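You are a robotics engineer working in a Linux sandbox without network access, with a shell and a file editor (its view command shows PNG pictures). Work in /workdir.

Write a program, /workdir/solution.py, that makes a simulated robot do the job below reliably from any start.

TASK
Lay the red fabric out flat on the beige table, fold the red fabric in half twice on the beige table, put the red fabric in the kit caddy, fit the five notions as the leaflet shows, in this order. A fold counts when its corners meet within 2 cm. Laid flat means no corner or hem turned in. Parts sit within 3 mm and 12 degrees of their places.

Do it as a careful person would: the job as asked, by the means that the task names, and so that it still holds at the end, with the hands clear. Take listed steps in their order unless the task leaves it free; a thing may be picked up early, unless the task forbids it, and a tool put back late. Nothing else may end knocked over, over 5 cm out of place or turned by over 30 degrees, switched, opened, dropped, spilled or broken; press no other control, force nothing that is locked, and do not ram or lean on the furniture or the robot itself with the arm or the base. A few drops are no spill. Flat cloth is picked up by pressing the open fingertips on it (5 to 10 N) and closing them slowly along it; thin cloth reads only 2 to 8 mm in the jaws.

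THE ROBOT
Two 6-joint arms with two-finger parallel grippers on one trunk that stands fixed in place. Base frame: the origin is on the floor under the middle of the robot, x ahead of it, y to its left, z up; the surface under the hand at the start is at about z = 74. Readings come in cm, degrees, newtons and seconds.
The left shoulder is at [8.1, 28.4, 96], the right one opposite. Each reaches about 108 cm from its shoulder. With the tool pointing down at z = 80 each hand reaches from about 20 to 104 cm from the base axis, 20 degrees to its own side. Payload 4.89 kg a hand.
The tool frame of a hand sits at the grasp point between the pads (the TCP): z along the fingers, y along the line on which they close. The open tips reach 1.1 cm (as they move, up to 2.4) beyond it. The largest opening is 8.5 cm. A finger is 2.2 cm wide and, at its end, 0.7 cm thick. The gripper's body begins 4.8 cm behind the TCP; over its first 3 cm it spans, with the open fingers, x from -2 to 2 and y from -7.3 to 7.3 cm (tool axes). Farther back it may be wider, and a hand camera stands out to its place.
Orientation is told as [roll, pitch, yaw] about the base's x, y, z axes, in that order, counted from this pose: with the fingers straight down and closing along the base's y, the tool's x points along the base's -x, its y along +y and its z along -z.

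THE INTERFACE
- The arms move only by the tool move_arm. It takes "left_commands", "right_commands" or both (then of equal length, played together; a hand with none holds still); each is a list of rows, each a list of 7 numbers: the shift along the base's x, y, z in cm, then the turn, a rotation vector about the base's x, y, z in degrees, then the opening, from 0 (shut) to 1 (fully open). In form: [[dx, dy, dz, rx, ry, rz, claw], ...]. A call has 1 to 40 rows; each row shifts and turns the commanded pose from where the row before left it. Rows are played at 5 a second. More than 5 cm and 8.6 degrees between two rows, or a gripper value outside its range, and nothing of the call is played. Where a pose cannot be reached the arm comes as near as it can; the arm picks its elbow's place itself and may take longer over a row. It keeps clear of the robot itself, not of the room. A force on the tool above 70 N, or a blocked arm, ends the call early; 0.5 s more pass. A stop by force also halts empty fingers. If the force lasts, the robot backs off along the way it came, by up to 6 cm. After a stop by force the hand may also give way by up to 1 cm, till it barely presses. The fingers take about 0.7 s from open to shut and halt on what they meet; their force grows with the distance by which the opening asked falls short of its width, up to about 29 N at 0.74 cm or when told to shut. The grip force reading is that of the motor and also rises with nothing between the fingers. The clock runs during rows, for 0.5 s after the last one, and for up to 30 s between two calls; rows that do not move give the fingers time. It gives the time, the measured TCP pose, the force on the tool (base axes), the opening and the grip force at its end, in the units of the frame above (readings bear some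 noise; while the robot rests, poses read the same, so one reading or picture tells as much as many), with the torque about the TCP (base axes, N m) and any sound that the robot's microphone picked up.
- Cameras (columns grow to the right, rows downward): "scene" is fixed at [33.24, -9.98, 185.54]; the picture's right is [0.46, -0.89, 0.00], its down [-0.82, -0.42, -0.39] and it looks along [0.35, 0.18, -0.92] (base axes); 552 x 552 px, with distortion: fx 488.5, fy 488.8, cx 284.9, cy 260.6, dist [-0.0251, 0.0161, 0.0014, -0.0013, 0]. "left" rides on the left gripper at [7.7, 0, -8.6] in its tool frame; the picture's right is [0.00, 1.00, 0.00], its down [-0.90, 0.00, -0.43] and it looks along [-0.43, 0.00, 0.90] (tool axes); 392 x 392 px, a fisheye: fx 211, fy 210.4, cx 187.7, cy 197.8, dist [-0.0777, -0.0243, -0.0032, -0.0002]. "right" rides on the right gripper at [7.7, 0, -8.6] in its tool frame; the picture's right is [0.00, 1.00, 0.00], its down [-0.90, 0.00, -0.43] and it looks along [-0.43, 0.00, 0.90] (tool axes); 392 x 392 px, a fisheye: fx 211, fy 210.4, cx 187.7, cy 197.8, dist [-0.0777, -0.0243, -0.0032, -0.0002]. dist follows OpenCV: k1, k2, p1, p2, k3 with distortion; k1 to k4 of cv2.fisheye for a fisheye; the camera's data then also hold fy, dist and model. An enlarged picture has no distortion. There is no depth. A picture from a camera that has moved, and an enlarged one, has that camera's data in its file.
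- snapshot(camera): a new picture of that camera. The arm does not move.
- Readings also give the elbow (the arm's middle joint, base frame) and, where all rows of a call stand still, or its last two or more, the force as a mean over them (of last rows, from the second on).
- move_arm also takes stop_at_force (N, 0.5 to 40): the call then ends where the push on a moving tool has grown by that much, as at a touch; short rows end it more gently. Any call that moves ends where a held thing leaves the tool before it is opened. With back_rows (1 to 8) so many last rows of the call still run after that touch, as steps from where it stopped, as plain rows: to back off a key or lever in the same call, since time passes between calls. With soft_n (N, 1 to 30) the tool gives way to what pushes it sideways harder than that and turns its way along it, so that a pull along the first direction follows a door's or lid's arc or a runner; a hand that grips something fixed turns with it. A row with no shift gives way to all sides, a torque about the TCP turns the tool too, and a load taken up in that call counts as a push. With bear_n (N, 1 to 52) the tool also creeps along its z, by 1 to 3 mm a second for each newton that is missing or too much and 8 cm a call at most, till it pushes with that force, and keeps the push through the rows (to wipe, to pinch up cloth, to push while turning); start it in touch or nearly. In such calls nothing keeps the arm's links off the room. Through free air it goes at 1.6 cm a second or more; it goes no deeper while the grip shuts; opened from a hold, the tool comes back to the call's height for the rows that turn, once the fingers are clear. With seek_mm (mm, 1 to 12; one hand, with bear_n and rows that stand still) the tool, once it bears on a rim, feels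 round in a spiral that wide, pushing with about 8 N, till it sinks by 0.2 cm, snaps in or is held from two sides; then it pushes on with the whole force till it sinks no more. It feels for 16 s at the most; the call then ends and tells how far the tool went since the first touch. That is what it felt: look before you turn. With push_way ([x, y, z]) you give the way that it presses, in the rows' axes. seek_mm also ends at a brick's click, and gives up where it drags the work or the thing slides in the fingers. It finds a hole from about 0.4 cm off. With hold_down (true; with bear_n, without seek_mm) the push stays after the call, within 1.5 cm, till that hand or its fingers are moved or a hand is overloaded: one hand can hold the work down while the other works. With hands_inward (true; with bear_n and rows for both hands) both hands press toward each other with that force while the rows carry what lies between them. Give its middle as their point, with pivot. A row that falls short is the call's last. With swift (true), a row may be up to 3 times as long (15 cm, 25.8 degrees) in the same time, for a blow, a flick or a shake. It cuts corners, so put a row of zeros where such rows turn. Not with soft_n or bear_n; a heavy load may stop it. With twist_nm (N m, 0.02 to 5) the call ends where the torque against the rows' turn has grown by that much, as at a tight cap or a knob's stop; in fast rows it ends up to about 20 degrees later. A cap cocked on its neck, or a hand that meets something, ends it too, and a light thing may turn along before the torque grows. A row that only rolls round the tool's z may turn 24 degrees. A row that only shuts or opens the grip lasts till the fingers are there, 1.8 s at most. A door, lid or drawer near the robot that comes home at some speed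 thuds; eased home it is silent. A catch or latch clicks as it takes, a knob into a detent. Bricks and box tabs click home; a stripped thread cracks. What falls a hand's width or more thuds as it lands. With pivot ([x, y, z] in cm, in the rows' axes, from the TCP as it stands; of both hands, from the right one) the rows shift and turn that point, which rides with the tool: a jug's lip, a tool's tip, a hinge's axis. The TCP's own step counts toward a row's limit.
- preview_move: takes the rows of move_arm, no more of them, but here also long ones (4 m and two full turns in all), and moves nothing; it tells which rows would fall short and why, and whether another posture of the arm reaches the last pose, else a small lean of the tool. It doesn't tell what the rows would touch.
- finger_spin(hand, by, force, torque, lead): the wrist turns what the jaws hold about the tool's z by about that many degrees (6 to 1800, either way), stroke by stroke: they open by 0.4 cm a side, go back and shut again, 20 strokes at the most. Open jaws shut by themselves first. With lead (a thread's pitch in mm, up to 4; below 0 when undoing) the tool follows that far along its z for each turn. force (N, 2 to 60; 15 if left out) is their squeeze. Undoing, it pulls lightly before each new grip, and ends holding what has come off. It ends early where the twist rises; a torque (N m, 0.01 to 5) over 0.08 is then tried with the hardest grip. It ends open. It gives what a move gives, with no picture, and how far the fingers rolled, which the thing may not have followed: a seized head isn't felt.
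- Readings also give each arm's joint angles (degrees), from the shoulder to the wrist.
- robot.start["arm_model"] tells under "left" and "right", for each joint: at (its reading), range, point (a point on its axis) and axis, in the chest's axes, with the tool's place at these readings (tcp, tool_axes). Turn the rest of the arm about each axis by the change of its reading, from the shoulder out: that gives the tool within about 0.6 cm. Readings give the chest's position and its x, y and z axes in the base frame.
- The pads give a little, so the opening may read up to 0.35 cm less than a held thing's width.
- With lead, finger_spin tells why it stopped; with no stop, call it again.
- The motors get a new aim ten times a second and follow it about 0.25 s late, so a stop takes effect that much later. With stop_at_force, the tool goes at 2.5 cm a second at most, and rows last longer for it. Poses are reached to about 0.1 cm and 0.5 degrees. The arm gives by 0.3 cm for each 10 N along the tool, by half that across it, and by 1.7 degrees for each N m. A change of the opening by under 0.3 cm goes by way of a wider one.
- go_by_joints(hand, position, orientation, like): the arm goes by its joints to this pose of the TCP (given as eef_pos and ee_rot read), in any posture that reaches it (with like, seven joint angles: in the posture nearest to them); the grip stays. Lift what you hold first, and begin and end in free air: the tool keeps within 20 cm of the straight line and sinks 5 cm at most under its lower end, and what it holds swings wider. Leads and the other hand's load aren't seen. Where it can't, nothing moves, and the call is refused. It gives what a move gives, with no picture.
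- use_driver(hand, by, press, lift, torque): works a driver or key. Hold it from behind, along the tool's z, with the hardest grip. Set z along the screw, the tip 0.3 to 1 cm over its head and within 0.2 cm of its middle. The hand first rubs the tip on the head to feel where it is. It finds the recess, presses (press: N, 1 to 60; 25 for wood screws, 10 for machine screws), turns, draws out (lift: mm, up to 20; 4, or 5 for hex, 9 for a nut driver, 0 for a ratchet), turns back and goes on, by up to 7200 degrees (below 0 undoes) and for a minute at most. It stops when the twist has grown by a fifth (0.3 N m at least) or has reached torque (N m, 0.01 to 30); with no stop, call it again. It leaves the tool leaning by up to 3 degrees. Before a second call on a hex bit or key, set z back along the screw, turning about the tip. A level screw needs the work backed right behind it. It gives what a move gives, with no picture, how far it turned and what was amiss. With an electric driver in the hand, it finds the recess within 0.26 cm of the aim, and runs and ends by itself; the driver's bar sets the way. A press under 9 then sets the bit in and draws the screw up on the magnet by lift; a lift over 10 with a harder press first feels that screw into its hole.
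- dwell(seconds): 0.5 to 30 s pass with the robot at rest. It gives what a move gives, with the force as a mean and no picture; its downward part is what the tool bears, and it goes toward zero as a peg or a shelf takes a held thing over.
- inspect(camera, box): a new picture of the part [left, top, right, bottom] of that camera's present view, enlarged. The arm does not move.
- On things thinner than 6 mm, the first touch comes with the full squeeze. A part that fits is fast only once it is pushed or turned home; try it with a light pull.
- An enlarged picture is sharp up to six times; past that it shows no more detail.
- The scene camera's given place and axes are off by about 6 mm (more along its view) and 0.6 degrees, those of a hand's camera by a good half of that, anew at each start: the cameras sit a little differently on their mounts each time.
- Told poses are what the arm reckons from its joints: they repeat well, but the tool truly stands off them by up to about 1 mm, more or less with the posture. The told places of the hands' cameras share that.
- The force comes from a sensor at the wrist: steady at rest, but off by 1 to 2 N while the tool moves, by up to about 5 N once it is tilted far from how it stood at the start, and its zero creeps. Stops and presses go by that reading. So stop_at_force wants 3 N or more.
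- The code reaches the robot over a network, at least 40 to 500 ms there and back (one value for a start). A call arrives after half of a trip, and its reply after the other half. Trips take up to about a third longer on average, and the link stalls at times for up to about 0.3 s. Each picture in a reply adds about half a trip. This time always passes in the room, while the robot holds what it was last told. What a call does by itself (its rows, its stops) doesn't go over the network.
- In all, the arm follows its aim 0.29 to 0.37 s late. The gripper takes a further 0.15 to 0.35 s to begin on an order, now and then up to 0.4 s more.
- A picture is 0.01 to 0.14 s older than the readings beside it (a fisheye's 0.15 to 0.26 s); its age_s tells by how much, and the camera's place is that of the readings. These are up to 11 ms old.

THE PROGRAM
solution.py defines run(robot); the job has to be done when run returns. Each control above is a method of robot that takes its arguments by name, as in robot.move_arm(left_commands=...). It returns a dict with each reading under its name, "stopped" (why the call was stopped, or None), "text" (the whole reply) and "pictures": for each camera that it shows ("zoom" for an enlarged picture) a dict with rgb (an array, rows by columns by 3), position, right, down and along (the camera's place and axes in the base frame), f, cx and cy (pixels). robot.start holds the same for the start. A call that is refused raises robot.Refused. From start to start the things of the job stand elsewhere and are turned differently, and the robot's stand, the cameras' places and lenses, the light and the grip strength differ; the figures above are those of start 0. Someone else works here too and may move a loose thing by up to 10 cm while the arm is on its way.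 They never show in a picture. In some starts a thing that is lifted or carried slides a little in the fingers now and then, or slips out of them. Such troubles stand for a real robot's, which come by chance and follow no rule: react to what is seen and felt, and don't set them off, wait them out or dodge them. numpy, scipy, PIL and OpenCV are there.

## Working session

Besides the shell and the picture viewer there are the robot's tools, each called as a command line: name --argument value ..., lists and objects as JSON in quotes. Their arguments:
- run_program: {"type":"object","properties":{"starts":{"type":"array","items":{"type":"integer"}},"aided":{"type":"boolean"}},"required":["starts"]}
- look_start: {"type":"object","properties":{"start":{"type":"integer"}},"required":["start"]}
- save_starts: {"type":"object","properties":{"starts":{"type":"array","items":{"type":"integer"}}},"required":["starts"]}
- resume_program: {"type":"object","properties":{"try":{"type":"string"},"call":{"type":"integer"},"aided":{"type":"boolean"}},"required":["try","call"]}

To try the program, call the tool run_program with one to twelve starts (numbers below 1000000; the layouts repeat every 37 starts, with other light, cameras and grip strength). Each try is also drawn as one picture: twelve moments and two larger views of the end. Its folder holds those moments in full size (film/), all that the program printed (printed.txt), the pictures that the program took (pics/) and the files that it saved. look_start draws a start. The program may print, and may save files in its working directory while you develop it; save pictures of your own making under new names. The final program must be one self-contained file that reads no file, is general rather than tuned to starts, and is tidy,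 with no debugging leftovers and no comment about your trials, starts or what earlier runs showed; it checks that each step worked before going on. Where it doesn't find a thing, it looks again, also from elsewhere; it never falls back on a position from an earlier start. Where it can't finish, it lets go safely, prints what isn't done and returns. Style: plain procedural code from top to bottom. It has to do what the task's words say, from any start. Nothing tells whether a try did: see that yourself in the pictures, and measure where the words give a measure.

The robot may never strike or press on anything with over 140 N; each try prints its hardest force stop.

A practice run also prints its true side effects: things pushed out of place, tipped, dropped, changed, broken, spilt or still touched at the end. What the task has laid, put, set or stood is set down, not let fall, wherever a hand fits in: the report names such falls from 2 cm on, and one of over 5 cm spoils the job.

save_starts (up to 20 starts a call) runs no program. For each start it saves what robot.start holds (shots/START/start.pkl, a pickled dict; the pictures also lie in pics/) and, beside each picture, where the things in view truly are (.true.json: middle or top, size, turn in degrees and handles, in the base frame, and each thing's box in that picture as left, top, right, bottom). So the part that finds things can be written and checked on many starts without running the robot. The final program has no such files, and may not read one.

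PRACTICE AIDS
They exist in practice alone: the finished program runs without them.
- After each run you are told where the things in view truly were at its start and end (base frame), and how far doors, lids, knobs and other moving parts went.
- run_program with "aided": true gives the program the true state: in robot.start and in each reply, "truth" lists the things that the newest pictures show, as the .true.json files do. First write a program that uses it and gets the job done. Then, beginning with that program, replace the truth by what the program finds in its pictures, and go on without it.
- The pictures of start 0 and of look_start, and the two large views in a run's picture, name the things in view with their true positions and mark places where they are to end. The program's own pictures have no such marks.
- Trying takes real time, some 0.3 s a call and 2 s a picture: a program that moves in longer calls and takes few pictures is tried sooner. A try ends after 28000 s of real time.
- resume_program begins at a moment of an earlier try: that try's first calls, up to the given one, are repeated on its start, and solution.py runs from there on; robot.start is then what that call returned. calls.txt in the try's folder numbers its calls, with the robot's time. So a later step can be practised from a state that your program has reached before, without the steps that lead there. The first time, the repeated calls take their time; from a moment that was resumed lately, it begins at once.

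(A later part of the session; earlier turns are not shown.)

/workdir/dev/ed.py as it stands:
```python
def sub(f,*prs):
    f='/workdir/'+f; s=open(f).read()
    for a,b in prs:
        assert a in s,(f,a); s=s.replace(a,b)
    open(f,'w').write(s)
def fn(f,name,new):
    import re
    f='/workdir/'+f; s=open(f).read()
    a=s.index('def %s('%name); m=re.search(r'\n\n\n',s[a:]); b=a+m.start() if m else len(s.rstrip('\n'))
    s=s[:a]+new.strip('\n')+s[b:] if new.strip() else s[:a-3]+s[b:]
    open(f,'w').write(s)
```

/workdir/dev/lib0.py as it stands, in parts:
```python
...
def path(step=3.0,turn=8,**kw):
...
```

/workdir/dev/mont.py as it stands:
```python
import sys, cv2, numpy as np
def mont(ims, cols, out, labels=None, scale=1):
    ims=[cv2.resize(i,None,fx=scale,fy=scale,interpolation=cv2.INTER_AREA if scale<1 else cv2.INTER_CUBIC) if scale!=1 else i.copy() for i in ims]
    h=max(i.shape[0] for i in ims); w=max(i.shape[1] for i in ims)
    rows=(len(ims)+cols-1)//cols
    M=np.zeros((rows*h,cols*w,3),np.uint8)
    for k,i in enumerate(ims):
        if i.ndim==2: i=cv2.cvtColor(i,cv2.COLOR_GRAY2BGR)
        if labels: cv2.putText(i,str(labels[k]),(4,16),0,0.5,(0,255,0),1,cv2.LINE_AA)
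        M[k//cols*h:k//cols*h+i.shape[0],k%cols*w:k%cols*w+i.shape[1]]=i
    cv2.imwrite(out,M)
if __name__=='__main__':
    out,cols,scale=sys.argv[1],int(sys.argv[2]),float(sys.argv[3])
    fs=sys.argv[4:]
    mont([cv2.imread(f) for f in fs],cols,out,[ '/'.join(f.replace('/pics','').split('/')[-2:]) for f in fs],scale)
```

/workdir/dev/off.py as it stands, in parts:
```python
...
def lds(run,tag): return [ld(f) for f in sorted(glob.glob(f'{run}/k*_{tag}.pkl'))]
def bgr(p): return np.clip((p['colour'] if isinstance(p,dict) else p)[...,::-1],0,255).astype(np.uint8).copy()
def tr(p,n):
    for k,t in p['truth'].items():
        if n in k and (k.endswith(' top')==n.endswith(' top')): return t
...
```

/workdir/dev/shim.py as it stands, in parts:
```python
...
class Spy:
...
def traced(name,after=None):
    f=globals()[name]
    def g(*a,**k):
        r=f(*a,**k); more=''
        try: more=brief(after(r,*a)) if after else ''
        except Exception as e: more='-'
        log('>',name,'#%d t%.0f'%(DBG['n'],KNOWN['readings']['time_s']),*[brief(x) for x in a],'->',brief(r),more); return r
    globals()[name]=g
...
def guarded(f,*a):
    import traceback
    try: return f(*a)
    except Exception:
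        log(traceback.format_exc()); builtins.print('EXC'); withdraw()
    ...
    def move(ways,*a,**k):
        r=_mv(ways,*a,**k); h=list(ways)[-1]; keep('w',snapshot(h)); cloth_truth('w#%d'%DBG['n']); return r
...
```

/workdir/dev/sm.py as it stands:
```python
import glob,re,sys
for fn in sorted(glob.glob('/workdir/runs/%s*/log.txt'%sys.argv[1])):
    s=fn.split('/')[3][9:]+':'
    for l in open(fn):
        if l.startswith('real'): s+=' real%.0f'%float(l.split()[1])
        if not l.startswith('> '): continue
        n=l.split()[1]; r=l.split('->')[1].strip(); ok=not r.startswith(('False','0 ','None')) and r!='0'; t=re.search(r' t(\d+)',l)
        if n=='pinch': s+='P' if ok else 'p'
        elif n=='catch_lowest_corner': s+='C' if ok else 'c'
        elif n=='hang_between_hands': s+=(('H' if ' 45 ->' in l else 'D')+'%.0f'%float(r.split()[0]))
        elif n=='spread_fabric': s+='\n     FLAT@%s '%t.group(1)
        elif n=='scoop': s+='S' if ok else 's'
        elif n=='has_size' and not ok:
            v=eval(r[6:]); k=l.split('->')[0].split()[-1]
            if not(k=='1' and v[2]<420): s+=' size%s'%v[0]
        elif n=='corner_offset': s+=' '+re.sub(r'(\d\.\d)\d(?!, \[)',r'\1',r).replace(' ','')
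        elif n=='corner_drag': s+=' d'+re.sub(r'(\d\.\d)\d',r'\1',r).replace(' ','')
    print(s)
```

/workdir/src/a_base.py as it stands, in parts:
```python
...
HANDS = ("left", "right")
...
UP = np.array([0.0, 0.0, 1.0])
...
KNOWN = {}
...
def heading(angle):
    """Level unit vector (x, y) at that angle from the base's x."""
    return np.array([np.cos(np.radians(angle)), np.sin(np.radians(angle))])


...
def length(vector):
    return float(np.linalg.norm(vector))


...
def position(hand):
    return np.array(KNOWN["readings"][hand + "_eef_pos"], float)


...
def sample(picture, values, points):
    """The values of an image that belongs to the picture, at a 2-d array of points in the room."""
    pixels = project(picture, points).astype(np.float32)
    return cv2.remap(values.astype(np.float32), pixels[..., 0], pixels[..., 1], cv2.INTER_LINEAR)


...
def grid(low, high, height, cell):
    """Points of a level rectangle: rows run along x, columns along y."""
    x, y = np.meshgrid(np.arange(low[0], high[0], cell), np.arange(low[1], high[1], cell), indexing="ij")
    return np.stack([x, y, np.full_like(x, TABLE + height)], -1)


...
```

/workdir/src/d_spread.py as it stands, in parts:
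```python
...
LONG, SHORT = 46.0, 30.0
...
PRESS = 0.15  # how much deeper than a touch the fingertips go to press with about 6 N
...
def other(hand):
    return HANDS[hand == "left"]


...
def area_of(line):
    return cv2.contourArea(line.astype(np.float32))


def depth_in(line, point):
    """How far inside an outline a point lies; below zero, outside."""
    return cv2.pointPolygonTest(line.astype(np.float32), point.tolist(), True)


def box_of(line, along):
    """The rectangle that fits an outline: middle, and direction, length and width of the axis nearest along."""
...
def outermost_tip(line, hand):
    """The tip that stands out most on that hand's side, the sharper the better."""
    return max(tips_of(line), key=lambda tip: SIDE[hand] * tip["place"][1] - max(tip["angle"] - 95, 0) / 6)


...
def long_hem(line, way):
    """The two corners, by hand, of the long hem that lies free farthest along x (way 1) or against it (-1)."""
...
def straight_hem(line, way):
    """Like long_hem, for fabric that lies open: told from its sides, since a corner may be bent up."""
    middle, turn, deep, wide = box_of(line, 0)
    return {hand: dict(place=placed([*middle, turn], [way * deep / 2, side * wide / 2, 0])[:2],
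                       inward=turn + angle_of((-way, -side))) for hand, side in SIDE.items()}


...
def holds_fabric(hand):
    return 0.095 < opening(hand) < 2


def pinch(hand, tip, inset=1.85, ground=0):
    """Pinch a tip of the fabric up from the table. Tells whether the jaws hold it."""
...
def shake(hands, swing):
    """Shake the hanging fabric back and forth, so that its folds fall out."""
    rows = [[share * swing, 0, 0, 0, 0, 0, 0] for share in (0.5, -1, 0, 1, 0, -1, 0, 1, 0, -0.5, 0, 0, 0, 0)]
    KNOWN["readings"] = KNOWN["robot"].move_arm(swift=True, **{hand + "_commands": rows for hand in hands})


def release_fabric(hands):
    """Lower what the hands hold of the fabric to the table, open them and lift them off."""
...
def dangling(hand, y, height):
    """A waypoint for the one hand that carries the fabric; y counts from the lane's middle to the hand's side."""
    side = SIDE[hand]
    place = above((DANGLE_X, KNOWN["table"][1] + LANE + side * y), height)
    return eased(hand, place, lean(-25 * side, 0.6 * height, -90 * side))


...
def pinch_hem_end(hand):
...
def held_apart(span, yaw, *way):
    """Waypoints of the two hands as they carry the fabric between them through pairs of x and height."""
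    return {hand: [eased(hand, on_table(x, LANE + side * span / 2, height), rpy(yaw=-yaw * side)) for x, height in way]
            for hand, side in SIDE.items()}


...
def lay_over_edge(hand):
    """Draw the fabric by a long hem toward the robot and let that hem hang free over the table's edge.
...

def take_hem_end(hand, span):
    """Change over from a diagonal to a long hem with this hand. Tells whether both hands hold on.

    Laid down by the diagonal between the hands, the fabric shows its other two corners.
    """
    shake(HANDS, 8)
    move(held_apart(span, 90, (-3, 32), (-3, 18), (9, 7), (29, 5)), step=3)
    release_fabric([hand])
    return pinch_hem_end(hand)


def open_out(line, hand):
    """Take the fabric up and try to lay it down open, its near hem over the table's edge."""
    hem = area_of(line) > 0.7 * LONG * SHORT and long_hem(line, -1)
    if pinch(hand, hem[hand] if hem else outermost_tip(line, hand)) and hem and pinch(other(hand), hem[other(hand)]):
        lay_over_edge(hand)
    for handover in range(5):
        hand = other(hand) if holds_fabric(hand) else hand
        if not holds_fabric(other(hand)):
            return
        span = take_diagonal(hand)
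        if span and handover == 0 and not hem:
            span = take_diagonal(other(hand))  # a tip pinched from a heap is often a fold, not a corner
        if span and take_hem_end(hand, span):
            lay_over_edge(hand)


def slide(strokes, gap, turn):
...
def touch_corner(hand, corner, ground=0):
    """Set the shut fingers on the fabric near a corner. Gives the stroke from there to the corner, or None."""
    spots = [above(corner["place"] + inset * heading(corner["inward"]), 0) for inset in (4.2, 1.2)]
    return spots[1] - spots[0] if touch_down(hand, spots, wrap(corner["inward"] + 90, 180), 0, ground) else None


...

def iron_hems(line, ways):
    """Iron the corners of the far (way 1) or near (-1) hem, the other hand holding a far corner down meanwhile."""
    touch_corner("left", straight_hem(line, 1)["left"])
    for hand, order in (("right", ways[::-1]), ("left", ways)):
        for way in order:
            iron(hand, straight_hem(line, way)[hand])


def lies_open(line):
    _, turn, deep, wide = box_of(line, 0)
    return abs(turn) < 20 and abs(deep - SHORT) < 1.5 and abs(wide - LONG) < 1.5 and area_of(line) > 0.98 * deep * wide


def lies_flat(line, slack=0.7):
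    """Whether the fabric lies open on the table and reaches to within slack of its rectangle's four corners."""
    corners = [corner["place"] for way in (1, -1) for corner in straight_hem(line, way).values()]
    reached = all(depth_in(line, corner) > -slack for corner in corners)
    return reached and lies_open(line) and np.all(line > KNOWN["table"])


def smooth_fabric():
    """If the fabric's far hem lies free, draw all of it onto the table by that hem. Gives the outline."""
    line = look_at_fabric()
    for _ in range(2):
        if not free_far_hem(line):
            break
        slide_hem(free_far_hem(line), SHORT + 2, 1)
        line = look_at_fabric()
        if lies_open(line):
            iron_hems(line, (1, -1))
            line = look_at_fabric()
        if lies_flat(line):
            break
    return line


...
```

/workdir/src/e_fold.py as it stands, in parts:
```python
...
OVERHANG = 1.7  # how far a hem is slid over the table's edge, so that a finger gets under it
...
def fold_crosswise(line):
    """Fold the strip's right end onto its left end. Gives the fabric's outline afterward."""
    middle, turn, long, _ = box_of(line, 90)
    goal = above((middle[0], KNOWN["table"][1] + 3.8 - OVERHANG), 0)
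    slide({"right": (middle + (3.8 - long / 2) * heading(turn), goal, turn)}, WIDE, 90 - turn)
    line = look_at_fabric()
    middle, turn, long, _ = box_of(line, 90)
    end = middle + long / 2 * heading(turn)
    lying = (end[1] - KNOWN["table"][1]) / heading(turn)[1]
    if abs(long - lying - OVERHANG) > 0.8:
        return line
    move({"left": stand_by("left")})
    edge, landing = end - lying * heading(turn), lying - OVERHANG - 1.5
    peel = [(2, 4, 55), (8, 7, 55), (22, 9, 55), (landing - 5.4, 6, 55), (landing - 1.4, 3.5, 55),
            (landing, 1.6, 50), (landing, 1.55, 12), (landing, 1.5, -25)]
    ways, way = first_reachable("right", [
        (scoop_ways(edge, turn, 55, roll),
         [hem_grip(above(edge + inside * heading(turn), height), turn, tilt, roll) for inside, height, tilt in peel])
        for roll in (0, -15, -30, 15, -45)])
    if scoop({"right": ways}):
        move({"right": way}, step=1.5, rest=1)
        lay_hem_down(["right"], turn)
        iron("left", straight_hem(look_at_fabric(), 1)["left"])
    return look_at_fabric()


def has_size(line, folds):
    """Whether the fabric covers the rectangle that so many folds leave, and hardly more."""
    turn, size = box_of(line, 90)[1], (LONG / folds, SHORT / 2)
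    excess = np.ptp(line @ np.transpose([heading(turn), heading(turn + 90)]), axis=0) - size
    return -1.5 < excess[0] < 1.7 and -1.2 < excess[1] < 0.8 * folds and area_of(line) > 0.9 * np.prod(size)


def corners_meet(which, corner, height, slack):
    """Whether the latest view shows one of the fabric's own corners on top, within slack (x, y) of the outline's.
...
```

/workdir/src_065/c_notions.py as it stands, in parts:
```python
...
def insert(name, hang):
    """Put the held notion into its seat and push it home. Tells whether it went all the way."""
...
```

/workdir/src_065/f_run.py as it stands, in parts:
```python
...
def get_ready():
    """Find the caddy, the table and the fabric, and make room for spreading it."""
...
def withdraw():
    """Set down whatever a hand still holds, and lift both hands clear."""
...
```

```bash
cd /workdir && cp -r src src_072 && python3 - <<'E'
import sys; sys.path.insert(0,'dev')
from ed import *
D='src/d_spread.py'; F='src/e_fold.py'
fn(D,'take_hem_end','''
def take_hem_end(hand, span):
    """Change over from a diagonal to a long hem with this hand. Tells whether both hands hold on.

    Laid down by the diagonal between the hands, the fabric shows its other two corners. The hem is then raised
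    steeply, so that a layer that lay across it slides off.
    """
    shake(HANDS, 8)
    move(held_apart(span, 90, (-3, 32), (-3, 18), (9, 7), (29, 5)), step=3)
    release_fabric([hand])
    if not pinch_hem_end(hand):
        return False
    climb = 0.94 * np.sqrt(max(length(position("left") - position("right")) ** 2 - 21 ** 2, 0))
    move({hand: [dangling(hand, 2, 18 + climb)], other(hand): [dangling(other(hand), 19, 18)]}, step=3)
    shake(HANDS, 8)
    return all(map(holds_fabric, HANDS))
''')
fn(D,'open_out','''
def open_out(line, hand):
    """Take the fabric up and try to lay it down open, its near hem over the table's edge."""
    hem = area_of(line) > 0.7 * LONG * SHORT and long_hem(line, -1)
    if pinch(hand, hem[hand] if hem else outermost_tip(line, hand)) and hem and pinch(other(hand), hem[other(hand)]):
        lay_over_edge(hand)
    for handover in range(8):
        hand = other(hand) if holds_fabric(hand) else hand
        if not holds_fabric(other(hand)):
            return
        span = take_diagonal(hand)
        if span > LONG + 1 and (handover or hem):  # a tip pinched from a heap is often a fold, not a corner
            hand = other(hand)
            if take_hem_end(hand, span):
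                lay_over_edge(hand)
''')
sub(D,('''def iron_hems(line, ways):''','''def untuck(hand, corner):
    """Ruck the fabric up behind a corner and let it spring back, so that a tip that is tucked under comes out."""
    inward = np.array([*heading(corner["inward"]), 0])
    if touch_corner(hand, dict(corner, place=corner["place"] + 3.3 * inward[:2])) is not None:
        way = ((0, 3), (-3.7, 3), (-3.7, 1.8), (-2.2, -PRESS), (0, -PRESS), (0, 0.35), (-3.6, 0.35), (-3.6, -PRESS))
        move({hand: [position(hand) + inside * inward + up * UP for inside, up in way]}, step=0.5, rest=2)


def iron_hems(line, ways):'''),
('''    return abs(turn) < 20 and abs(deep - SHORT) < 1.5 and abs(wide - LONG) < 1.5 and area_of(line) > 0.98 * deep * wide''',
'''    sized = -2.3 < deep - SHORT < 1.5 and abs(wide - LONG) < 1.5
    return sized and abs(turn) < 20 and area_of(line) > 0.98 * deep * wide'''),
('''        if lies_open(line):
            iron_hems(line, (1, -1))''','''        if lies_open(line):
            for hand, corner in missing_corners(line, 0.65):
                untuck(hand, corner)
            iron_hems(line, (1, -1))'''))
fn(D,'lies_flat','''
def missing_corners(line, slack):
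    """The corners of the open fabric's rectangle that it falls short of by more than slack, each with its hand."""
    corners = [*straight_hem(line, 1).items(), *straight_hem(line, -1).items()]
    return [(hand, corner) for hand, corner in corners if depth_in(line, corner["place"]) < -slack]


def lies_flat(line, slack=0.7):
    hems_out = box_of(line, 0)[2] > SHORT - 0.8 - slack
    return lies_open(line) and hems_out and not missing_corners(line, slack) and np.all(line > KNOWN["table"])
''')
sub(F,('lying - OVERHANG - 1.5','lying - OVERHANG - 0.85'))
fn(F,'has_size','''
def has_size(line, folds):
    """Whether the fabric covers the rectangle that so many folds leave, and hardly more."""
    turn, size = box_of(line, 90)[1], (LONG / folds, SHORT / 2)
    excess = np.ptp(line @ np.transpose([heading(turn), heading(turn + 90)]), axis=0) - size
    most = (2.3, 1.1) if folds == 1 else (1.7, 1.6)
    return np.all(excess < most) and np.all(excess > (-1.5, -1.2)) and area_of(line) > 0.9 * np.prod(size)
''')
E
cat > dev/e.py <<'E'
CAP=1100
class Cap(Exception): pass
_oo=take_diagonal
def take_diagonal(h):
    if KNOWN['readings']['time_s']>CAP-400: raise Cap()
    return _oo(h)
_sf=spread_fabric
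def spread_fabric():
    if KNOWN['readings']['time_s']>CAP-500: raise Cap()
    return _sf()
traced('untuck')
def experiment(robot):
    get_ready()
    guarded(put_fabric_away)
    withdraw()
E
sed -i "s/        elif n=='scoop'/        elif n=='untuck': s+='U'\n        elif n=='scoop'/" dev/sm.py; bash dev/b.sh; awk 'length>120' src/*.py
```

```text
(no output)
```

run_program --starts '[127,130,150,152,156,128,121,122,123,125,129,153]' --aided true

```text
start 127: the program ran to its end; ended at 1184 s after 568 calls; force stops 0; side effects: none; picture: runs/074_start127/film.png
truly, at the start (base frame, cm): red fabric middle [83.6, -15.5, 76.2], its own corners [[88.9, -21.0, 76.0], [85.4, -6.0, 74.6], [80.5, -19.4, 79.1], [75.9, -30.0, 74.1]], 20% lying open; beige table top [101.5, 22.0, 74.0], turned 90.0 degrees; kit caddy top [90.3, 25.0, 75.1], turned -90.0 degrees; fabric glue pen middle [68.6, 48.8, 77.6], turned 111.0 degrees; round tape measure middle [65.0, 9.2, 75.3], turned -61.0 degrees; brass thimble middle [65.1, 40.6, 75.3], turned 125.0 degrees; pincushion middle [65.8, 17.9, 76.3], turned -90.0 degrees; chalk liner middle [78.6, -1.6, 77.0], turned -139.0 degrees; black class mat middle [81.0, 25.0, 74.1], turned -90.0 degrees
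truly, at the end (base frame, cm): red fabric middle [75.9, -38.5, 75.3], its own corners [[69.9, -45.7, 76.9], [81.9, -31.2, 74.1], [74.2, -23.5, 74.1], [80.9, -45.3, 74.7]], 20% lying open; beige table top [101.5, 22.0, 74.0], turned 90.0 degrees; kit caddy top [90.3, 25.0, 75.1], turned -90.0 degrees; fabric glue pen middle [68.6, 48.8, 77.6], turned 111.0 degrees; round tape measure middle [63.7, 30.8, 75.4], turned -59.0 degrees; brass thimble middle [65.1, 40.6, 75.3], turned 125.0 degrees; pincushion middle [65.8, 17.9, 76.3], turned -90.0 degrees; chalk liner middle [67.8, 25.0, 77.3], turned -139.0 degrees; kit caddy middle [86.2, 25.0, 76.0], turned -90.0 degrees; black class mat middle [81.0, 25.0, 74.1], turned -90.0 degrees
EXC

start 130: the program ran to its end; ended at 589 s after 302 calls; force stops 0; side effects: none; picture: runs/074_start130/film.png
truly, at the start (base frame, cm): red fabric middle [67.3, -19.6, 76.2], its own corners [[74.5, -24.1, 75.7], [63.4, -9.4, 75.4], [68.3, -22.7, 78.7], [67.7, -35.6, 74.1]], 19% lying open; beige table top [86.5, 22.0, 74.0], turned 90.0 degrees; kit caddy top [75.3, 25.0, 75.1], turned -90.0 degrees; fabric glue pen middle [47.7, 25.4, 77.9], turned 9.0 degrees; round tape measure middle [59.5, 1.3, 75.1], turned -128.0 degrees; brass thimble middle [44.4, 18.9, 75.3], turned 121.0 degrees; pincushion middle [53.5, 44.7, 76.0], turned -54.0 degrees; chalk liner middle [47.9, 31.5, 77.3], turned -148.0 degrees; black class mat middle [66.0, 25.0, 74.1], turned -90.0 degrees; kit caddy middle [71.2, 25.0, 76.0], turned -90.0 degrees
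truly, at the end (base frame, cm): red fabric middle [75.4, 25.6, 75.4], its own corners [[68.6, 14.7, 75.4], [68.0, 15.3, 75.1], [68.1, 15.0, 75.2], [67.8, 14.4, 75.2]], 26% lying open; beige table top [86.5, 22.0, 74.0], turned 90.0 degrees; kit caddy top [75.4, 25.0, 75.1], turned -90.0 degrees; fabric glue pen middle [47.7, 25.4, 77.9], turned 9.0 degrees; round tape measure middle [50.6, 15.0, 75.4], turned -127.0 degrees; brass thimble middle [44.4, 18.9, 75.3], turned 121.0 degrees; pincushion middle [53.5, 44.7, 76.0], turned -54.0 degrees; chalk liner middle [47.9, 31.5, 77.3], turned -148.0 degrees; kit caddy middle [71.2, 25.0, 76.0], turned -90.0 degrees; black class mat middle [66.0, 25.0, 74.1], turned -90.0 degrees; leaflet middle [104.5, 9.0, 87.3], turned -108.0 degrees

start 150: the program ran to its end; ended at 811 s after 370 calls; force stops 0; side effects: none; picture: runs/074_start150/film.png
truly, at the start (base frame, cm): red fabric middle [75.7, -6.9, 76.1], its own corners [[82.0, -12.6, 74.3], [79.8, 4.2, 74.6], [79.8, -9.5, 78.6], [69.5, -20.9, 74.1]], 20% lying open; beige table top [96.5, 27.0, 74.0], turned 90.0 degrees; kit caddy top [85.3, 30.0, 75.1], turned -90.0 degrees; fabric glue pen middle [63.1, 55.5, 77.6], turned 55.0 degrees; round tape measure middle [81.3, 8.4, 75.1], turned 39.0 degrees; brass thimble middle [69.3, 54.0, 75.1], turned 105.0 degrees; pincushion middle [60.6, 19.7, 76.3], turned -168.0 degrees; chalk liner middle [65.2, 6.6, 77.0], turned -60.0 degrees; black class mat middle [76.0, 30.0, 74.1], turned -90.0 degrees; kit caddy middle [81.2, 30.0, 76.0], turned -90.0 degrees
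truly, at the end (base frame, cm): red fabric middle [68.0, -3.5, 75.9], its own corners [[61.7, -3.0, 75.0], [64.6, -14.4, 75.0], [69.9, -14.9, 74.1], [69.0, -13.1, 75.7]], 20% lying open; beige table top [96.5, 27.0, 74.0], turned 90.0 degrees; kit caddy top [85.3, 30.0, 75.1], turned -90.0 degrees; fabric glue pen middle [63.1, 55.5, 77.6], turned 55.0 degrees; round tape measure middle [60.6, 30.0, 75.4], turned 36.0 degrees; brass thimble middle [69.3, 54.0, 75.1], turned 105.0 degrees; pincushion middle [60.6, 19.7, 76.3], turned -168.0 degrees; chalk liner middle [62.5, 38.1, 77.3], turned -61.0 degrees; black class mat middle [76.0, 30.0, 74.1], turned -90.0 degrees; kit caddy middle [81.2, 30.0, 76.0], turned -90.0 degrees
EXC

start 152: the program ran to its end; ended at 766 s after 328 calls; force stops 0; side effects: none; picture: runs/074_start152/film.png
truly, at the start (base frame, cm): red fabric middle [63.1, -21.0, 76.4], its own corners [[69.5, -25.7, 76.4], [61.4, -12.1, 75.1], [65.5, -22.9, 78.6], [64.2, -36.8, 74.1]], 19% lying open; beige table top [91.5, 22.0, 74.0], turned 90.0 degrees; kit caddy top [80.3, 25.0, 75.1], turned -90.0 degrees; fabric glue pen middle [75.8, 43.3, 77.6], turned 174.0 degrees; round tape measure middle [53.4, 39.2, 75.4], turned 87.0 degrees; brass thimble middle [65.5, 1.5, 75.1], turned 153.0 degrees; pincushion middle [51.5, 15.3, 76.3], turned 175.0 degrees; chalk liner middle [53.1, 22.5, 77.3], turned -179.0 degrees; black class mat middle [71.0, 25.0, 74.1], turned -90.0 degrees; kit caddy middle [76.2, 25.0, 76.0], turned -90.0 degrees
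truly, at the end (base frame, cm): red fabric middle [66.6, -13.6, 75.5], its own corners [[70.4, -12.8, 75.0], [65.1, -26.0, 74.1], [62.0, -27.7, 74.1], [70.2, -13.2, 76.2]], 23% lying open; beige table top [91.5, 22.0, 74.0], turned 90.0 degrees; kit caddy top [80.4, 25.0, 75.1], turned -90.0 degrees; fabric glue pen middle [75.8, 43.3, 77.6], turned 174.0 degrees; round tape measure middle [53.4, 39.2, 75.4], turned 87.0 degrees; brass thimble middle [57.7, 27.0, 75.4], turned 159.0 degrees; pincushion middle [51.5, 15.3, 76.3], turned 175.0 degrees; chalk liner middle [53.1, 22.5, 77.3], turned -179.0 degrees; kit caddy middle [76.2, 25.0, 76.0], turned -90.0 degrees; black class mat middle [71.0, 25.0, 74.1], turned -90.0 degrees; leaflet middle [107.3, 9.1, 87.3], turned -95.0 degrees
EXC

start 156: the program ran to its end; ended at 837 s after 392 calls; force stops 0; side effects: none; picture: runs/074_start156/film.png
truly, at the start (base frame, cm): red fabric middle [64.7, -17.1, 76.2], its own corners [[71.7, -20.7, 76.1], [62.6, -6.5, 75.9], [66.2, -20.0, 78.2], [62.7, -33.9, 74.1]], 20% lying open; beige table top [86.5, 27.0, 74.0], turned 90.0 degrees; kit caddy top [75.3, 30.0, 75.1], turned -90.0 degrees; fabric glue pen middle [57.6, 51.7, 77.6], turned 114.0 degrees; round tape measure middle [50.8, 35.8, 75.4], turned -90.0 degrees; brass thimble middle [52.3, 49.6, 75.1], turned 129.0 degrees; pincushion middle [48.6, 20.6, 76.3], turned -22.0 degrees; chalk liner middle [45.7, 44.4, 77.3], turned 100.0 degrees; kit caddy middle [71.2, 30.0, 76.0], turned -90.0 degrees; black class mat middle [66.0, 30.0, 74.1], turned -90.0 degrees
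truly, at the end (base frame, cm): red fabric middle [75.3, 30.7, 75.8], its own corners [[68.4, 20.6, 75.8], [68.9, 19.9, 75.1], [69.0, 20.2, 75.3], [69.4, 20.4, 75.9]], 26% lying open; beige table top [86.5, 27.0, 74.0], turned 90.0 degrees; kit caddy top [75.3, 30.0, 75.1], turned -90.0 degrees; fabric glue pen middle [57.6, 51.7, 77.6], turned 114.0 degrees; round tape measure middle [50.8, 35.8, 75.4], turned -90.0 degrees; brass thimble middle [52.3, 49.6, 75.1], turned 129.0 degrees; pincushion middle [48.6, 20.6, 76.3], turned -22.0 degrees; chalk liner middle [45.7, 44.4, 77.3], turned 100.0 degrees; kit caddy middle [71.2, 30.0, 76.0], turned -90.0 degrees; black class mat middle [66.0, 30.0, 74.1], turned -90.0 degrees; leaflet middle [101.1, 11.4, 87.3], turned -90.0 degrees

start 128: the program ran to its end; ended at 641 s after 313 calls; force stops 0; side effects: none; picture: runs/074_start128/film.png
truly, at the start (base frame, cm): red fabric middle [78.4, -24.2, 76.4], its own corners [[87.4, -27.1, 75.1], [73.5, -16.4, 75.6], [82.8, -26.3, 77.5], [82.9, -38.8, 74.1]], 18% lying open; beige table top [96.5, 22.0, 74.0], turned 90.0 degrees; kit caddy top [85.3, 25.0, 75.1], turned -90.0 degrees; fabric glue pen middle [57.5, 11.3, 77.9], turned 66.0 degrees; round tape measure middle [57.6, 31.3, 75.4], turned -57.0 degrees; brass thimble middle [59.0, 53.5, 75.1], turned 107.0 degrees; pincushion middle [69.3, -4.4, 76.0], turned 141.0 degrees; chalk liner middle [61.6, 18.0, 77.3], turned -96.0 degrees; black class mat middle [76.0, 25.0, 74.1], turned -90.0 degrees; kit caddy middle [81.2, 25.0, 76.0], turned -90.0 degrees
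truly, at the end (base frame, cm): red fabric middle [67.2, -8.3, 75.3], its own corners [[61.8, -3.4, 75.1], [60.4, -21.3, 74.3], [59.9, -21.6, 74.6], [61.7, -6.7, 74.9]], 24% lying open; beige table top [96.5, 22.0, 74.0], turned 90.0 degrees; kit caddy top [85.3, 25.0, 75.1], turned -90.0 degrees; fabric glue pen middle [57.5, 11.3, 77.9], turned 66.0 degrees; round tape measure middle [57.6, 31.3, 75.4], turned -57.0 degrees; brass thimble middle [59.0, 53.5, 75.1], turned 107.0 degrees; pincushion middle [67.6, 45.0, 76.0], turned 142.0 degrees; chalk liner middle [61.6, 18.0, 77.3], turned -96.0 degrees; black class mat middle [76.0, 25.0, 74.1], turned -90.0 degrees; kit caddy middle [81.2, 25.0, 76.0], turned -90.0 degrees
EXC

start 121: the program ran to its end; ended at 623 s after 306 calls; force stops 0; side effects: none; picture: runs/074_start121/film.png
truly, at the start (base frame, cm): red fabric middle [73.2, -15.4, 75.9], its own corners [[80.1, -20.1, 75.1], [73.0, -2.6, 75.1], [70.7, -22.0, 77.6], [73.4, -31.2, 74.1]], 21% lying open; beige table top [91.5, 27.0, 74.0], turned 90.0 degrees; kit caddy top [80.3, 30.0, 75.1], turned -90.0 degrees; fabric glue pen middle [51.5, 33.7, 77.9], turned -167.0 degrees; round tape measure middle [56.8, 4.2, 75.1], turned 13.0 degrees; brass thimble middle [57.0, 52.1, 75.1], turned 93.0 degrees; pincushion middle [51.6, 27.0, 76.3], turned -40.0 degrees; chalk liner middle [55.9, 20.3, 77.3], turned -173.0 degrees; black class mat middle [71.0, 30.0, 74.1], turned -90.0 degrees; kit caddy middle [76.2, 30.0, 76.0], turned -90.0 degrees
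truly, at the end (base frame, cm): red fabric middle [80.0, 30.4, 75.4], its own corners [[73.0, 19.7, 75.8], [72.7, 19.9, 75.2], [72.6, 20.1, 75.6], [73.6, 19.1, 75.7]], 26% lying open; beige table top [91.5, 27.0, 74.0], turned 90.0 degrees; kit caddy top [80.4, 30.0, 75.1], turned -90.0 degrees; fabric glue pen middle [51.5, 33.7, 77.9], turned -167.0 degrees; round tape measure middle [59.5, 11.2, 75.1], turned 12.0 degrees; brass thimble middle [57.0, 52.1, 75.1], turned 93.0 degrees; pincushion middle [51.6, 27.0, 76.3], turned -40.0 degrees; chalk liner middle [55.9, 20.3, 77.3], turned -173.0 degrees; kit caddy middle [76.2, 30.0, 76.0], turned -90.0 degrees; black class mat middle [71.0, 30.0, 74.1], turned -90.0 degrees; leaflet middle [109.0, 11.2, 87.3], turned -82.0 degrees

start 122: the program ran to its end; ended at 990 s after 408 calls; force stops 0; side effects: none; picture: runs/074_start122/film.png
truly, at the start (base frame, cm): red fabric middle [65.9, -4.6, 76.5], its own corners [[71.4, -10.1, 74.9], [70.6, 6.9, 76.3], [69.0, -8.9, 77.1], [58.1, -18.8, 74.1]], 19% lying open; beige table top [91.5, 32.0, 74.0], turned 90.0 degrees; kit caddy top [80.3, 35.0, 75.1], turned -90.0 degrees; fabric glue pen middle [63.6, 54.7, 77.6], turned -39.0 degrees; round tape measure middle [62.7, 61.7, 75.1], turned -21.0 degrees; brass thimble middle [50.5, 37.8, 75.4], turned 105.0 degrees; pincushion middle [51.1, 27.0, 76.3], turned -139.0 degrees; chalk liner middle [64.1, 13.6, 77.0], turned 80.0 degrees; black class mat middle [71.0, 35.0, 74.1], turned -90.0 degrees; kit caddy middle [76.2, 35.0, 76.0], turned -90.0 degrees
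truly, at the end (base frame, cm): red fabric middle [65.4, -11.1, 74.2], its own corners [[79.8, -34.2, 74.1], [79.2, 11.1, 74.7], [51.9, 9.9, 76.1], [53.2, -32.4, 74.1]], 93% lying open; beige table top [91.5, 32.0, 74.0], turned 90.0 degrees; kit caddy top [80.3, 35.0, 75.1], turned -90.0 degrees; fabric glue pen middle [63.6, 54.7, 77.6], turned -39.0 degrees; round tape measure middle [62.7, 61.7, 75.1], turned -21.0 degrees; brass thimble middle [50.5, 37.8, 75.4], turned 105.0 degrees; pincushion middle [51.1, 27.0, 76.3], turned -139.0 degrees; chalk liner middle [57.5, 31.1, 77.3], turned 80.0 degrees; black class mat middle [71.0, 35.0, 74.1], turned -90.0 degrees; kit caddy middle [76.2, 35.0, 76.0], turned -90.0 degrees
EXC

start 123: the program ran to its end; ended at 801 s after 325 calls; force stops 0; side effects: none; picture: runs/074_start123/film.png
truly, at the start (base frame, cm): red fabric middle [67.4, -7.9, 76.3], its own corners [[72.6, -13.9, 75.8], [69.8, 4.3, 74.2], [68.0, -12.8, 79.3], [63.4, -22.3, 74.1]], 19% lying open; beige table top [91.5, 27.0, 74.0], turned 90.0 degrees; kit caddy top [80.3, 30.0, 75.1], turned -90.0 degrees; fabric glue pen middle [68.7, 5.3, 77.6], turned 121.0 degrees; round tape measure middle [54.7, 40.6, 75.4], turned -54.0 degrees; brass thimble middle [52.6, 52.9, 75.1], turned -92.0 degrees; pincushion middle [52.6, 28.5, 76.3], turned 12.0 degrees; chalk liner middle [62.9, 9.9, 77.0], turned 21.0 degrees; black class mat middle [71.0, 30.0, 74.1], turned -90.0 degrees; kit caddy middle [76.2, 30.0, 76.0], turned -90.0 degrees
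truly, at the end (base frame, cm): red fabric middle [55.3, -19.5, 74.9], its own corners [[73.9, -34.7, 74.6], [54.1, -15.9, 74.0], [43.9, 0.5, 67.8], [62.8, -30.9, 76.8]], 33% lying open; beige table top [91.5, 27.0, 74.0], turned 90.0 degrees; kit caddy top [80.3, 30.0, 75.1], turned -90.0 degrees; fabric glue pen middle [57.6, 20.0, 77.9], turned 121.0 degrees; round tape measure middle [54.7, 40.6, 75.4], turned -54.0 degrees; brass thimble middle [52.6, 52.9, 75.1], turned -92.0 degrees; pincushion middle [52.6, 28.5, 76.3], turned 12.0 degrees; chalk liner middle [57.7, 34.0, 77.3], turned 21.0 degrees; kit caddy middle [76.2, 30.0, 76.0], turned -90.0 degrees; black class mat middle [71.0, 30.0, 74.1], turned -90.0 degrees; leaflet middle [108.5, 8.9, 87.3], turned -97.0 degrees
EXC

start 125: the program ran to its end; ended at 775 s after 283 calls; force stops 0; side effects: none; picture: runs/074_start125/film.png
truly, at the start (base frame, cm): red fabric middle [73.6, -13.4, 76.6], its own corners [[77.9, -19.9, 74.3], [77.5, -2.1, 74.8], [77.1, -17.1, 79.1], [63.6, -24.8, 74.1]], 18% lying open; beige table top [96.5, 22.0, 74.0], turned 90.0 degrees; kit caddy top [85.3, 25.0, 75.1], turned -90.0 degrees; fabric glue pen middle [56.7, 17.2, 77.9], turned 140.0 degrees; round tape measure middle [61.2, 27.9, 75.4], turned 136.0 degrees; brass thimble middle [64.3, 51.0, 75.1], turned 21.0 degrees; pincushion middle [67.5, -1.2, 76.0], turned -160.0 degrees; chalk liner middle [60.7, 5.6, 77.0], turned 127.0 degrees; black class mat middle [76.0, 25.0, 74.1], turned -90.0 degrees; kit caddy middle [81.2, 25.0, 76.0], turned -90.0 degrees
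truly, at the end (base frame, cm): red fabric middle [60.9, -19.4, 74.5], its own corners [[68.6, -5.9, 77.5], [51.7, -34.4, 65.3], [59.2, -20.0, 74.1], [77.0, -8.0, 74.1]], 30% lying open; beige table top [96.5, 22.0, 74.0], turned 90.0 degrees; kit caddy top [85.3, 25.0, 75.1], turned -90.0 degrees; fabric glue pen middle [56.7, 17.2, 77.9], turned 140.0 degrees; round tape measure middle [61.2, 27.9, 75.4], turned 136.0 degrees; brass thimble middle [64.3, 51.0, 75.1], turned 21.0 degrees; pincushion middle [71.6, 45.0, 76.0], turned -160.0 degrees; chalk liner middle [62.6, 15.1, 77.3], turned 126.0 degrees; black class mat middle [76.0, 25.0, 74.1], turned -90.0 degrees; kit caddy middle [81.2, 25.0, 76.0], turned -90.0 degrees
EXC

start 129: the program ran to its end; ended at 781 s after 301 calls; force stops 0; side effects: none; picture: runs/074_start129/film.png
truly, at the start (base frame, cm): red fabric middle [70.9, -16.6, 76.4], its own corners [[78.6, -19.9, 76.8], [71.7, -7.0, 74.1], [73.7, -17.5, 78.2], [72.2, -33.3, 74.2]], 20% lying open; beige table top [91.5, 27.0, 74.0], turned 90.0 degrees; kit caddy top [80.3, 30.0, 75.1], turned -90.0 degrees; fabric glue pen middle [52.4, 29.3, 77.9], turned 153.0 degrees; round tape measure middle [52.5, 35.4, 75.4], turned 122.0 degrees; brass thimble middle [55.6, 18.2, 75.4], turned -61.0 degrees; pincushion middle [62.1, 53.4, 76.0], turned -31.0 degrees; chalk liner middle [54.7, 23.4, 77.3], turned 71.0 degrees; black class mat middle [71.0, 30.0, 74.1], turned -90.0 degrees; kit caddy middle [76.2, 30.0, 76.0], turned -90.0 degrees
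truly, at the end (base frame, cm): red fabric middle [56.6, -14.5, 75.0], its own corners [[61.1, -17.6, 74.1], [73.6, 0.9, 75.4], [63.8, -0.4, 75.6], [46.5, -34.8, 70.4]], 30% lying open; beige table top [91.5, 27.0, 74.0], turned 90.0 degrees; kit caddy top [80.3, 30.0, 75.1], turned -90.0 degrees; fabric glue pen middle [52.4, 29.3, 77.9], turned 153.0 degrees; round tape measure middle [52.5, 35.4, 75.4], turned 122.0 degrees; brass thimble middle [55.6, 18.2, 75.4], turned -61.0 degrees; pincushion middle [62.1, 53.4, 76.0], turned -31.0 degrees; chalk liner middle [54.7, 23.4, 77.3], turned 71.0 degrees; kit caddy middle [76.2, 30.0, 76.0], turned -90.0 degrees; black class mat middle [71.0, 30.0, 74.1], turned -90.0 degrees
EXC

start 153: the program ran to its end; ended at 824 s after 400 calls; force stops 0; side effects: none; picture: runs/074_start153/film.png
truly, at the start (base frame, cm): red fabric middle [72.8, 0.6, 76.4], its own corners [[78.7, -5.5, 74.7], [77.2, 11.6, 74.3], [72.8, -5.3, 79.0], [64.8, -12.8, 74.1]], 20% lying open; beige table top [96.5, 37.0, 74.0], turned 90.0 degrees; kit caddy top [85.3, 40.0, 75.1], turned -90.0 degrees; fabric glue pen middle [58.1, 21.1, 75.0], turned -176.0 degrees; round tape measure middle [58.9, 53.8, 75.4], turned -94.0 degrees; brass thimble middle [74.1, 58.0, 75.1], turned 150.0 degrees; pincushion middle [66.5, 9.0, 76.0], turned 58.0 degrees; chalk liner middle [60.4, 38.7, 77.3], turned -69.0 degrees; black class mat middle [76.0, 40.0, 74.1], turned -90.0 degrees; kit caddy middle [81.2, 40.0, 76.0], turned -90.0 degrees
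truly, at the end (base frame, cm): red fabric middle [85.9, 40.9, 75.7], its own corners [[78.3, 29.7, 75.5], [79.1, 30.3, 75.4], [79.3, 29.4, 75.1], [77.5, 31.7, 75.6]], 26% lying open; beige table top [96.5, 37.0, 74.0], turned 90.0 degrees; kit caddy top [85.4, 40.0, 75.1], turned -90.0 degrees; fabric glue pen middle [58.6, 44.1, 77.9], turned -174.0 degrees; round tape measure middle [58.9, 53.8, 75.4], turned -94.0 degrees; brass thimble middle [74.1, 58.0, 75.1], turned 150.0 degrees; pincushion middle [60.5, 29.9, 76.3], turned 43.0 degrees; chalk liner middle [60.4, 38.7, 77.3], turned -69.0 degrees; kit caddy middle [81.2, 40.0, 76.0], turned -90.0 degrees; black class mat middle [76.0, 40.0, 74.1], turned -90.0 degrees; leaflet middle [112.5, 21.6, 87.3], turned -102.0 degrees
```

```bash
cd /workdir; python3 dev/sm.py 074 | cut -c1-700; cat dev/st.py dev/fv.py; python3 dev/st.py 074
```

```text
121:pPCD49CD49PH41
     FLAT@379 S d-0.6[-0.6,0.4] d-0.1[0.0,0.2] [-0.3,-0.3][0.98,[-0.0,-0.1]] [-0.8,0.0][0.98,[-0.3,0.4]]S [-0.2,-0.7][0.99,[-0.3,-0.2]]S [0.5,0.5][0.98,[0.5,0.3]] real1077
122:pPCD49CD49PH41CD49PH41CD49PH40CD49PH41CD49PH41UUPp real1900
123:PCD49CD49PH43CD49pPH39CD49PH41CD49CD49PH40 real1523
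125:PCD49CD49PH39CD47CD49CD49PH25CD49PH39 real1389
127:PCD49CD49PH41PPH43PPH41PPH42PPH42PPH43PPH42PPH0 real1782
128:PCD49CD49PH42
     FLAT@351 S d0.2[0.0,-0.3] d-0.4[-0.2,-0.1] [-1.2,-0.2][0.98,[-0.2,-0.5]] [-0.9,0.4][0.98,[-0.6,0.4]]S [-0.6,-0.5][0.99,[-0.7,-0.5]]S [2.2,0.1][0.92,[2.8,-0.0]]P real1003
129:PCD49CD49PH40CD49PH43CD49PH43CD49PH41CD49PH41 real1630
130:PCD49CD49PH42
     FLAT@347 S d0.0[0.1,-0.1] d-1.4[-1.4,-0.4] [-0.6,-0.2][0.98,[0.0,0.0]] [-0.1,0.3][0.99,[0.2,0.2]]S [-0.8,-0.4][0.99,[-0.9,-0.1]]S [0.6,0.3][0.99,[1.0,0.2]] real909
150:PCD49CD49PH43
     FLAT@476 S d0.0[-0.0,0.2] d-0.1[-0.1,0.1] [-0.6,-0.0][0.97,[-0.1,-0.0]] [-0.7,0.2][0.98,[-0.3,0.4]]S [-0.3,-0.6][0.99,[-0.3,-0.6]]S [1.1,0.5][0.97,[1.2,0.7]]P real1127
152:PCD49CD49PH40
     FLAT@439 S d0.2[0.2,0.2] d-0.1[-0.2,0.0] [-0.9,-0.2][0.97,[-0.3,-0.4]] [-1.4,0.6][0.97,[-0.9,0.9]]S [-0.4,-0.7][0.98,[-0.7,-0.4]]S size[23.36, 17.29] size[23.36, 17.29]P real1228
153:PCD49CD49PH41CD49pPH41
     FLAT@568 S d-0.2[-0.1,0.2] d0.3[-0.0,0.4] [-0.5,-0.5][0.93,[-0.5,-0.4]] [-0.6,0.2][0.99,[0.1,0.8]]S [-0.1,-1.6][0.99,[-0.0,-1.7]]S [0.0,1.3][0.97,[-0.0,1.2]] real1314
156:PCD49CD49PH40CD49PH41CD44CD49PH41
     FLAT@591 S d-0.2[-0.5,0.0] d0.1[-0.0,0.2] [-0.8,-0.3][0.96,[-0.2,-0.6]] [-1.4,0.0][0.98,[-0.9,0.4]]S [-0.3,-0.6][0.99,[-0.5,-0.6]]S [0.7,0.5][0.97,[1.0,0.6]] real1533
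import glob,re,sys,numpy as np
np.set_printoptions(precision=1,suppress=True,linewidth=220)
# per run: offsets of NL, NR, FR corners from FL (in the strip frame x,y) at each stage of the last folding
def f(v): return '%4.1f,%4.1f'%tuple(v[:2])
for p in sys.argv[1:]:
  for fn in sorted(glob.glob('/workdir/runs/%s*/log.txt'%p)):
    L=open(fn).read().split('\n'); idx=[i for i,l in enumerate(L) if l.startswith('> spread_fabric')] or [0]
    for a,b in zip(idx,idx[1:]+[len(L)]):
        looks=[]; n=0
        for l in L[a:b]:
            if l.startswith('> scoop') and '-> True' in l: n+=1
            if l.startswith('> pinch'): break
            if l.startswith('TRUE look'): looks.append((n,np.array(eval(re.search(r'\[\[.*\]\]',l).group(0)))))
        if not n or not looks: continue
        C=looks[0][1]; o=np.argsort(-C[:,0]); FL,FR=sorted(o[:2],key=lambda i:-C[i,1]); NL,NR=sorted(o[2:],key=lambda i:-C[i,1])
        def mx(C): return max(np.linalg.norm(C[i]-C[j]) for i in range(4) for j in range(4))
        def rel(C,t): R=np.array([[np.cos(t),-np.sin(t)],[np.sin(t),np.cos(t)]]); return ' '.join(f((C[k]-C[FL])[:2]@R) for k in (NL,NR,FR))+' =%.1f'%mx(C)
        s=fn.split('/')[3].replace('_start',':').ljust(8)
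        one=[C for k,C in looks if k==1]; two=[C for k,C in looks if k==2]; three=[C for k,C in looks if k==3]
        if one: s+='F1 L%s R%s > L%s R%s'%(f(one[0][NL]-one[0][FL]),f(one[0][NR]-one[0][FR]),f(one[-1][NL]-one[-1][FL]),f(one[-1][NR]-one[-1][FR]))
        tb=[C for C in two if abs(C[FL,0]-one[-1][FL,0])<5]; tn=[C for C in two if abs(C[FL,0]-one[-1][FL,0])>=5]
        if tb: s+=' |F2 %.1f> %s'%(mx(tb[0]),rel(tb[-1],0))
        if tn: s+=' |turn %.1f'%mx(tn[-1])
        if three: s+=' |tray %.1f> %s'%(mx(three[0]),rel(three[-1],np.pi))
        print(s)
from off import *
# fv.py cols run:lo:hi ...  top views of the fabric looks with tips
ims=[];lab=[]
for a in sys.argv[2:]:
    r,lo,hi=a.split(':')
    for p in sorted(lds('/workdir/runs/'+r,'fab'),key=lambda p:p['call'])[int(lo):int(hi) or None]:
        KNOWN['table']=T=np.array(p['known']['table']); pts=grid(T+(-6,-2),T+(40,62),0.3,0.2); im=bgr(sample(p,p['rgb'],pts)); l=p['line']; s=''
        px=lambda q:(int((q[1]-T[1]+2)*5),int((q[0]-T[0]+6)*5))
        if l is not None:
            for t in tips_of(l):
                if t['angle']<135: cv2.putText(im,'%.0f'%t['angle'],px(t['place']),0,.35,(255,0,0))
            s='%.0f%s%s%s'%(area_of(l),' F'*bool(free_far_hem(l)),' O'*int(lies_open(l)),' flat'*int(lies_flat(l)))
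        if p['truth']:
            for i,c in enumerate(tr(p,'red fabric')['own_corners']): cv2.circle(im,px(c),3,(0,160,0),-1); cv2.putText(im,str(i),px(np.array(c)+(3,1,0)),0,.4,(0,120,0))
        ims.append(im); lab.append('#%d %s'%(p['call'],s))
mont(ims,int(sys.argv[1]),'/workdir/v/a.png',lab)
074:121 F1 L-0.1,-0.4 R-0.4, 0.3 > L 0.0,-0.3 R-0.5, 0.3 |F2 1.3> -0.1,-0.2 -0.7, 0.9 -0.1, 0.5 =1.3 |turn 1.2 |tray 1.3>  0.1,-0.2 -0.9, 0.8 -0.3, 0.2 =1.4
074:128 F1 L-0.6,-0.2 R-0.6, 0.5 > L-0.7,-0.2 R-0.6, 0.3 |F2 1.8> -0.8, 0.0 -1.5, 0.7 -0.9, 0.5 =1.7 |turn 1.8 |tray 1.7> -0.5,-0.3 -1.6, 0.2 -0.8,-0.0 =1.7
074:130 F1 L-0.3, 0.2 R-0.1, 0.5 > L-0.3, 0.3 R 1.0, 0.2 |F2 1.4> -0.4, 0.3 -0.2, 1.0 -1.1, 0.8 =1.4 |turn 1.5 |tray 0.9> -0.1, 0.3  0.2, 0.9 -0.6, 0.6 =0.9
074:150 F1 L-0.2,-0.2 R-0.2, 0.3 > L-0.3,-0.2 R-0.2, 0.3 |F2 1.0> -0.3,-0.2 -0.6, 0.7 -0.2, 0.3 =1.0 |turn 1.0 |tray 0.9> -0.1,-0.1 -0.2, 0.2  0.3,-0.4 =0.8
074:152 F1 L-0.3,-0.6 R-0.6, 0.9 > L-0.4,-0.5 R-0.6, 0.6 |F2 1.4> -0.5,-0.5 -1.4, 0.2 -0.7, 0.0 =1.4 |turn 1.3 |tray 1.5> -0.5,-0.5 -1.3,-0.0  0.1,-0.5 =1.5
074:153 F1 L-0.5,-0.4 R-0.1, 0.3 > L-0.4,-0.4 R-0.1, 0.2 |F2 1.7> -0.5,-0.2  0.1, 0.6  0.6,-1.0 =1.7 |turn 1.7 |tray 3.5>  0.2,-0.9  1.0,-0.3  1.8,-2.3 =3.0
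074:156 F1 L 0.0,-0.6 R-0.6, 0.1 > L 0.1,-0.5 R-0.7, 0.1 |F2 1.2> -0.2,-0.3 -0.7,-0.3  0.1,-0.6 =1.0 |turn 1.2 |tray 1.2> -0.1,-0.3 -0.5,-0.5  0.5,-0.7 =1.1
```

```bash
cd /workdir && cat dev/off.py dev/pv.py | head -60; cat > dev/tv.py <<'E'
from off import *
# tv.py cols prefix...  tray views
import glob
ims=[];lab=[]
for a in sys.argv[2:]:
  for r in sorted(glob.glob('/workdir/runs/%s*'%a)):
    for p in sorted(lds(r,'fab'),key=lambda p:p['call']):
        if p['line'] is None or p['known']['caddy'] is None: continue
        cd=np.array(p['known']['caddy']); l=p['line']
        if l[:,1].mean()<cd[1]-10: continue
        c=cd[:2]+(14.6,0); pts=grid(c-(12,15),c+(12,15),1.7,0.08); im=bgr(sample(p,p['rgb'],pts))
        px=lambda q:(int((q[1]-c[1]+15)/.08),int((q[0]-c[0]+12)/.08))
        cv2.polylines(im,[np.array([px(q) for q in l])],True,(255,0,0),1)
        cv2.circle(im,px(straight_hem(l,-1)['right']['place']),4,(255,255,0),1)
        if p['truth']:
            for i,q in enumerate(tr(p,'red fabric')['own_corners']): cv2.circle(im,px(q),2,(0,255,0),-1)
        ims.append(im); lab.append('%s #%d'%(r[-12:],p['call']))
mont(ims,int(sys.argv[1]),'/workdir/v/a.png',lab)
E
cd dev && python3 tv.py 4 074
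```

```text
import sys,glob,pickle,os
sys.path.insert(0,'/workdir/dev')
from mont import mont
for f in sorted(glob.glob('/workdir/src/*.py')): exec(compile(open(f).read(),f,'exec'))
np.set_printoptions(precision=2,suppress=True,linewidth=200)
def ld(f):
    p=pickle.load(open(f,'rb')); p['colour']=(p['rgb']/p['cast']).astype(np.float32); p['file']=f; return p
def lds(run,tag): return [ld(f) for f in sorted(glob.glob(f'{run}/k*_{tag}.pkl'))]
def bgr(p): return np.clip((p['colour'] if isinstance(p,dict) else p)[...,::-1],0,255).astype(np.uint8).copy()
def tr(p,n):
    for k,t in p['truth'].items():
        if n in k and (k.endswith(' top')==n.endswith(' top')): return t
RUNS=sorted(glob.glob('/workdir/runs/02[34]_*'))
import json
def state_of(run):
    return eval([l for l in open(f'/workdir/runs/{run}/log.txt') if l.startswith('STATE')][0][6:])
def setup(run):
    KNOWN.update(lying={},fitted=[],heap=[])
    for k,v in state_of(run).items(): KNOWN[k]={a:np.array(b) for a,b in v.items()} if isinstance(v,dict) else np.array(v)
def pic(run,name,hand='left'):
    f=f'/workdir/runs/{run}/pics/{name}'; j=json.load(open(f+'.json')); p={k:np.array(v) if isinstance(v,list) else v for k,v in j.items()}
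    p['rgb']=cv2.imread(f+'.png')[...,::-1].copy(); return develop(hand,p)
import sys,glob,cv2
sys.path.insert(0,'/workdir/dev')
from mont import mont
# usage: pv.py cols size run n n n ...
ims=[];lab=[]
for a in sys.argv[3:]:
    if 'start' in a: run=a; continue
    f=glob.glob(f'/workdir/runs/{run}/pics/{int(a):03d}_*.png')[0]; s=int(sys.argv[2]); ims.append(cv2.resize(cv2.imread(f),(s,s),interpolation=cv2.INTER_CUBIC)); lab.append(run[9:]+' '+a)
mont(ims,int(sys.argv[1]),'/workdir/v/a.png',lab)
```

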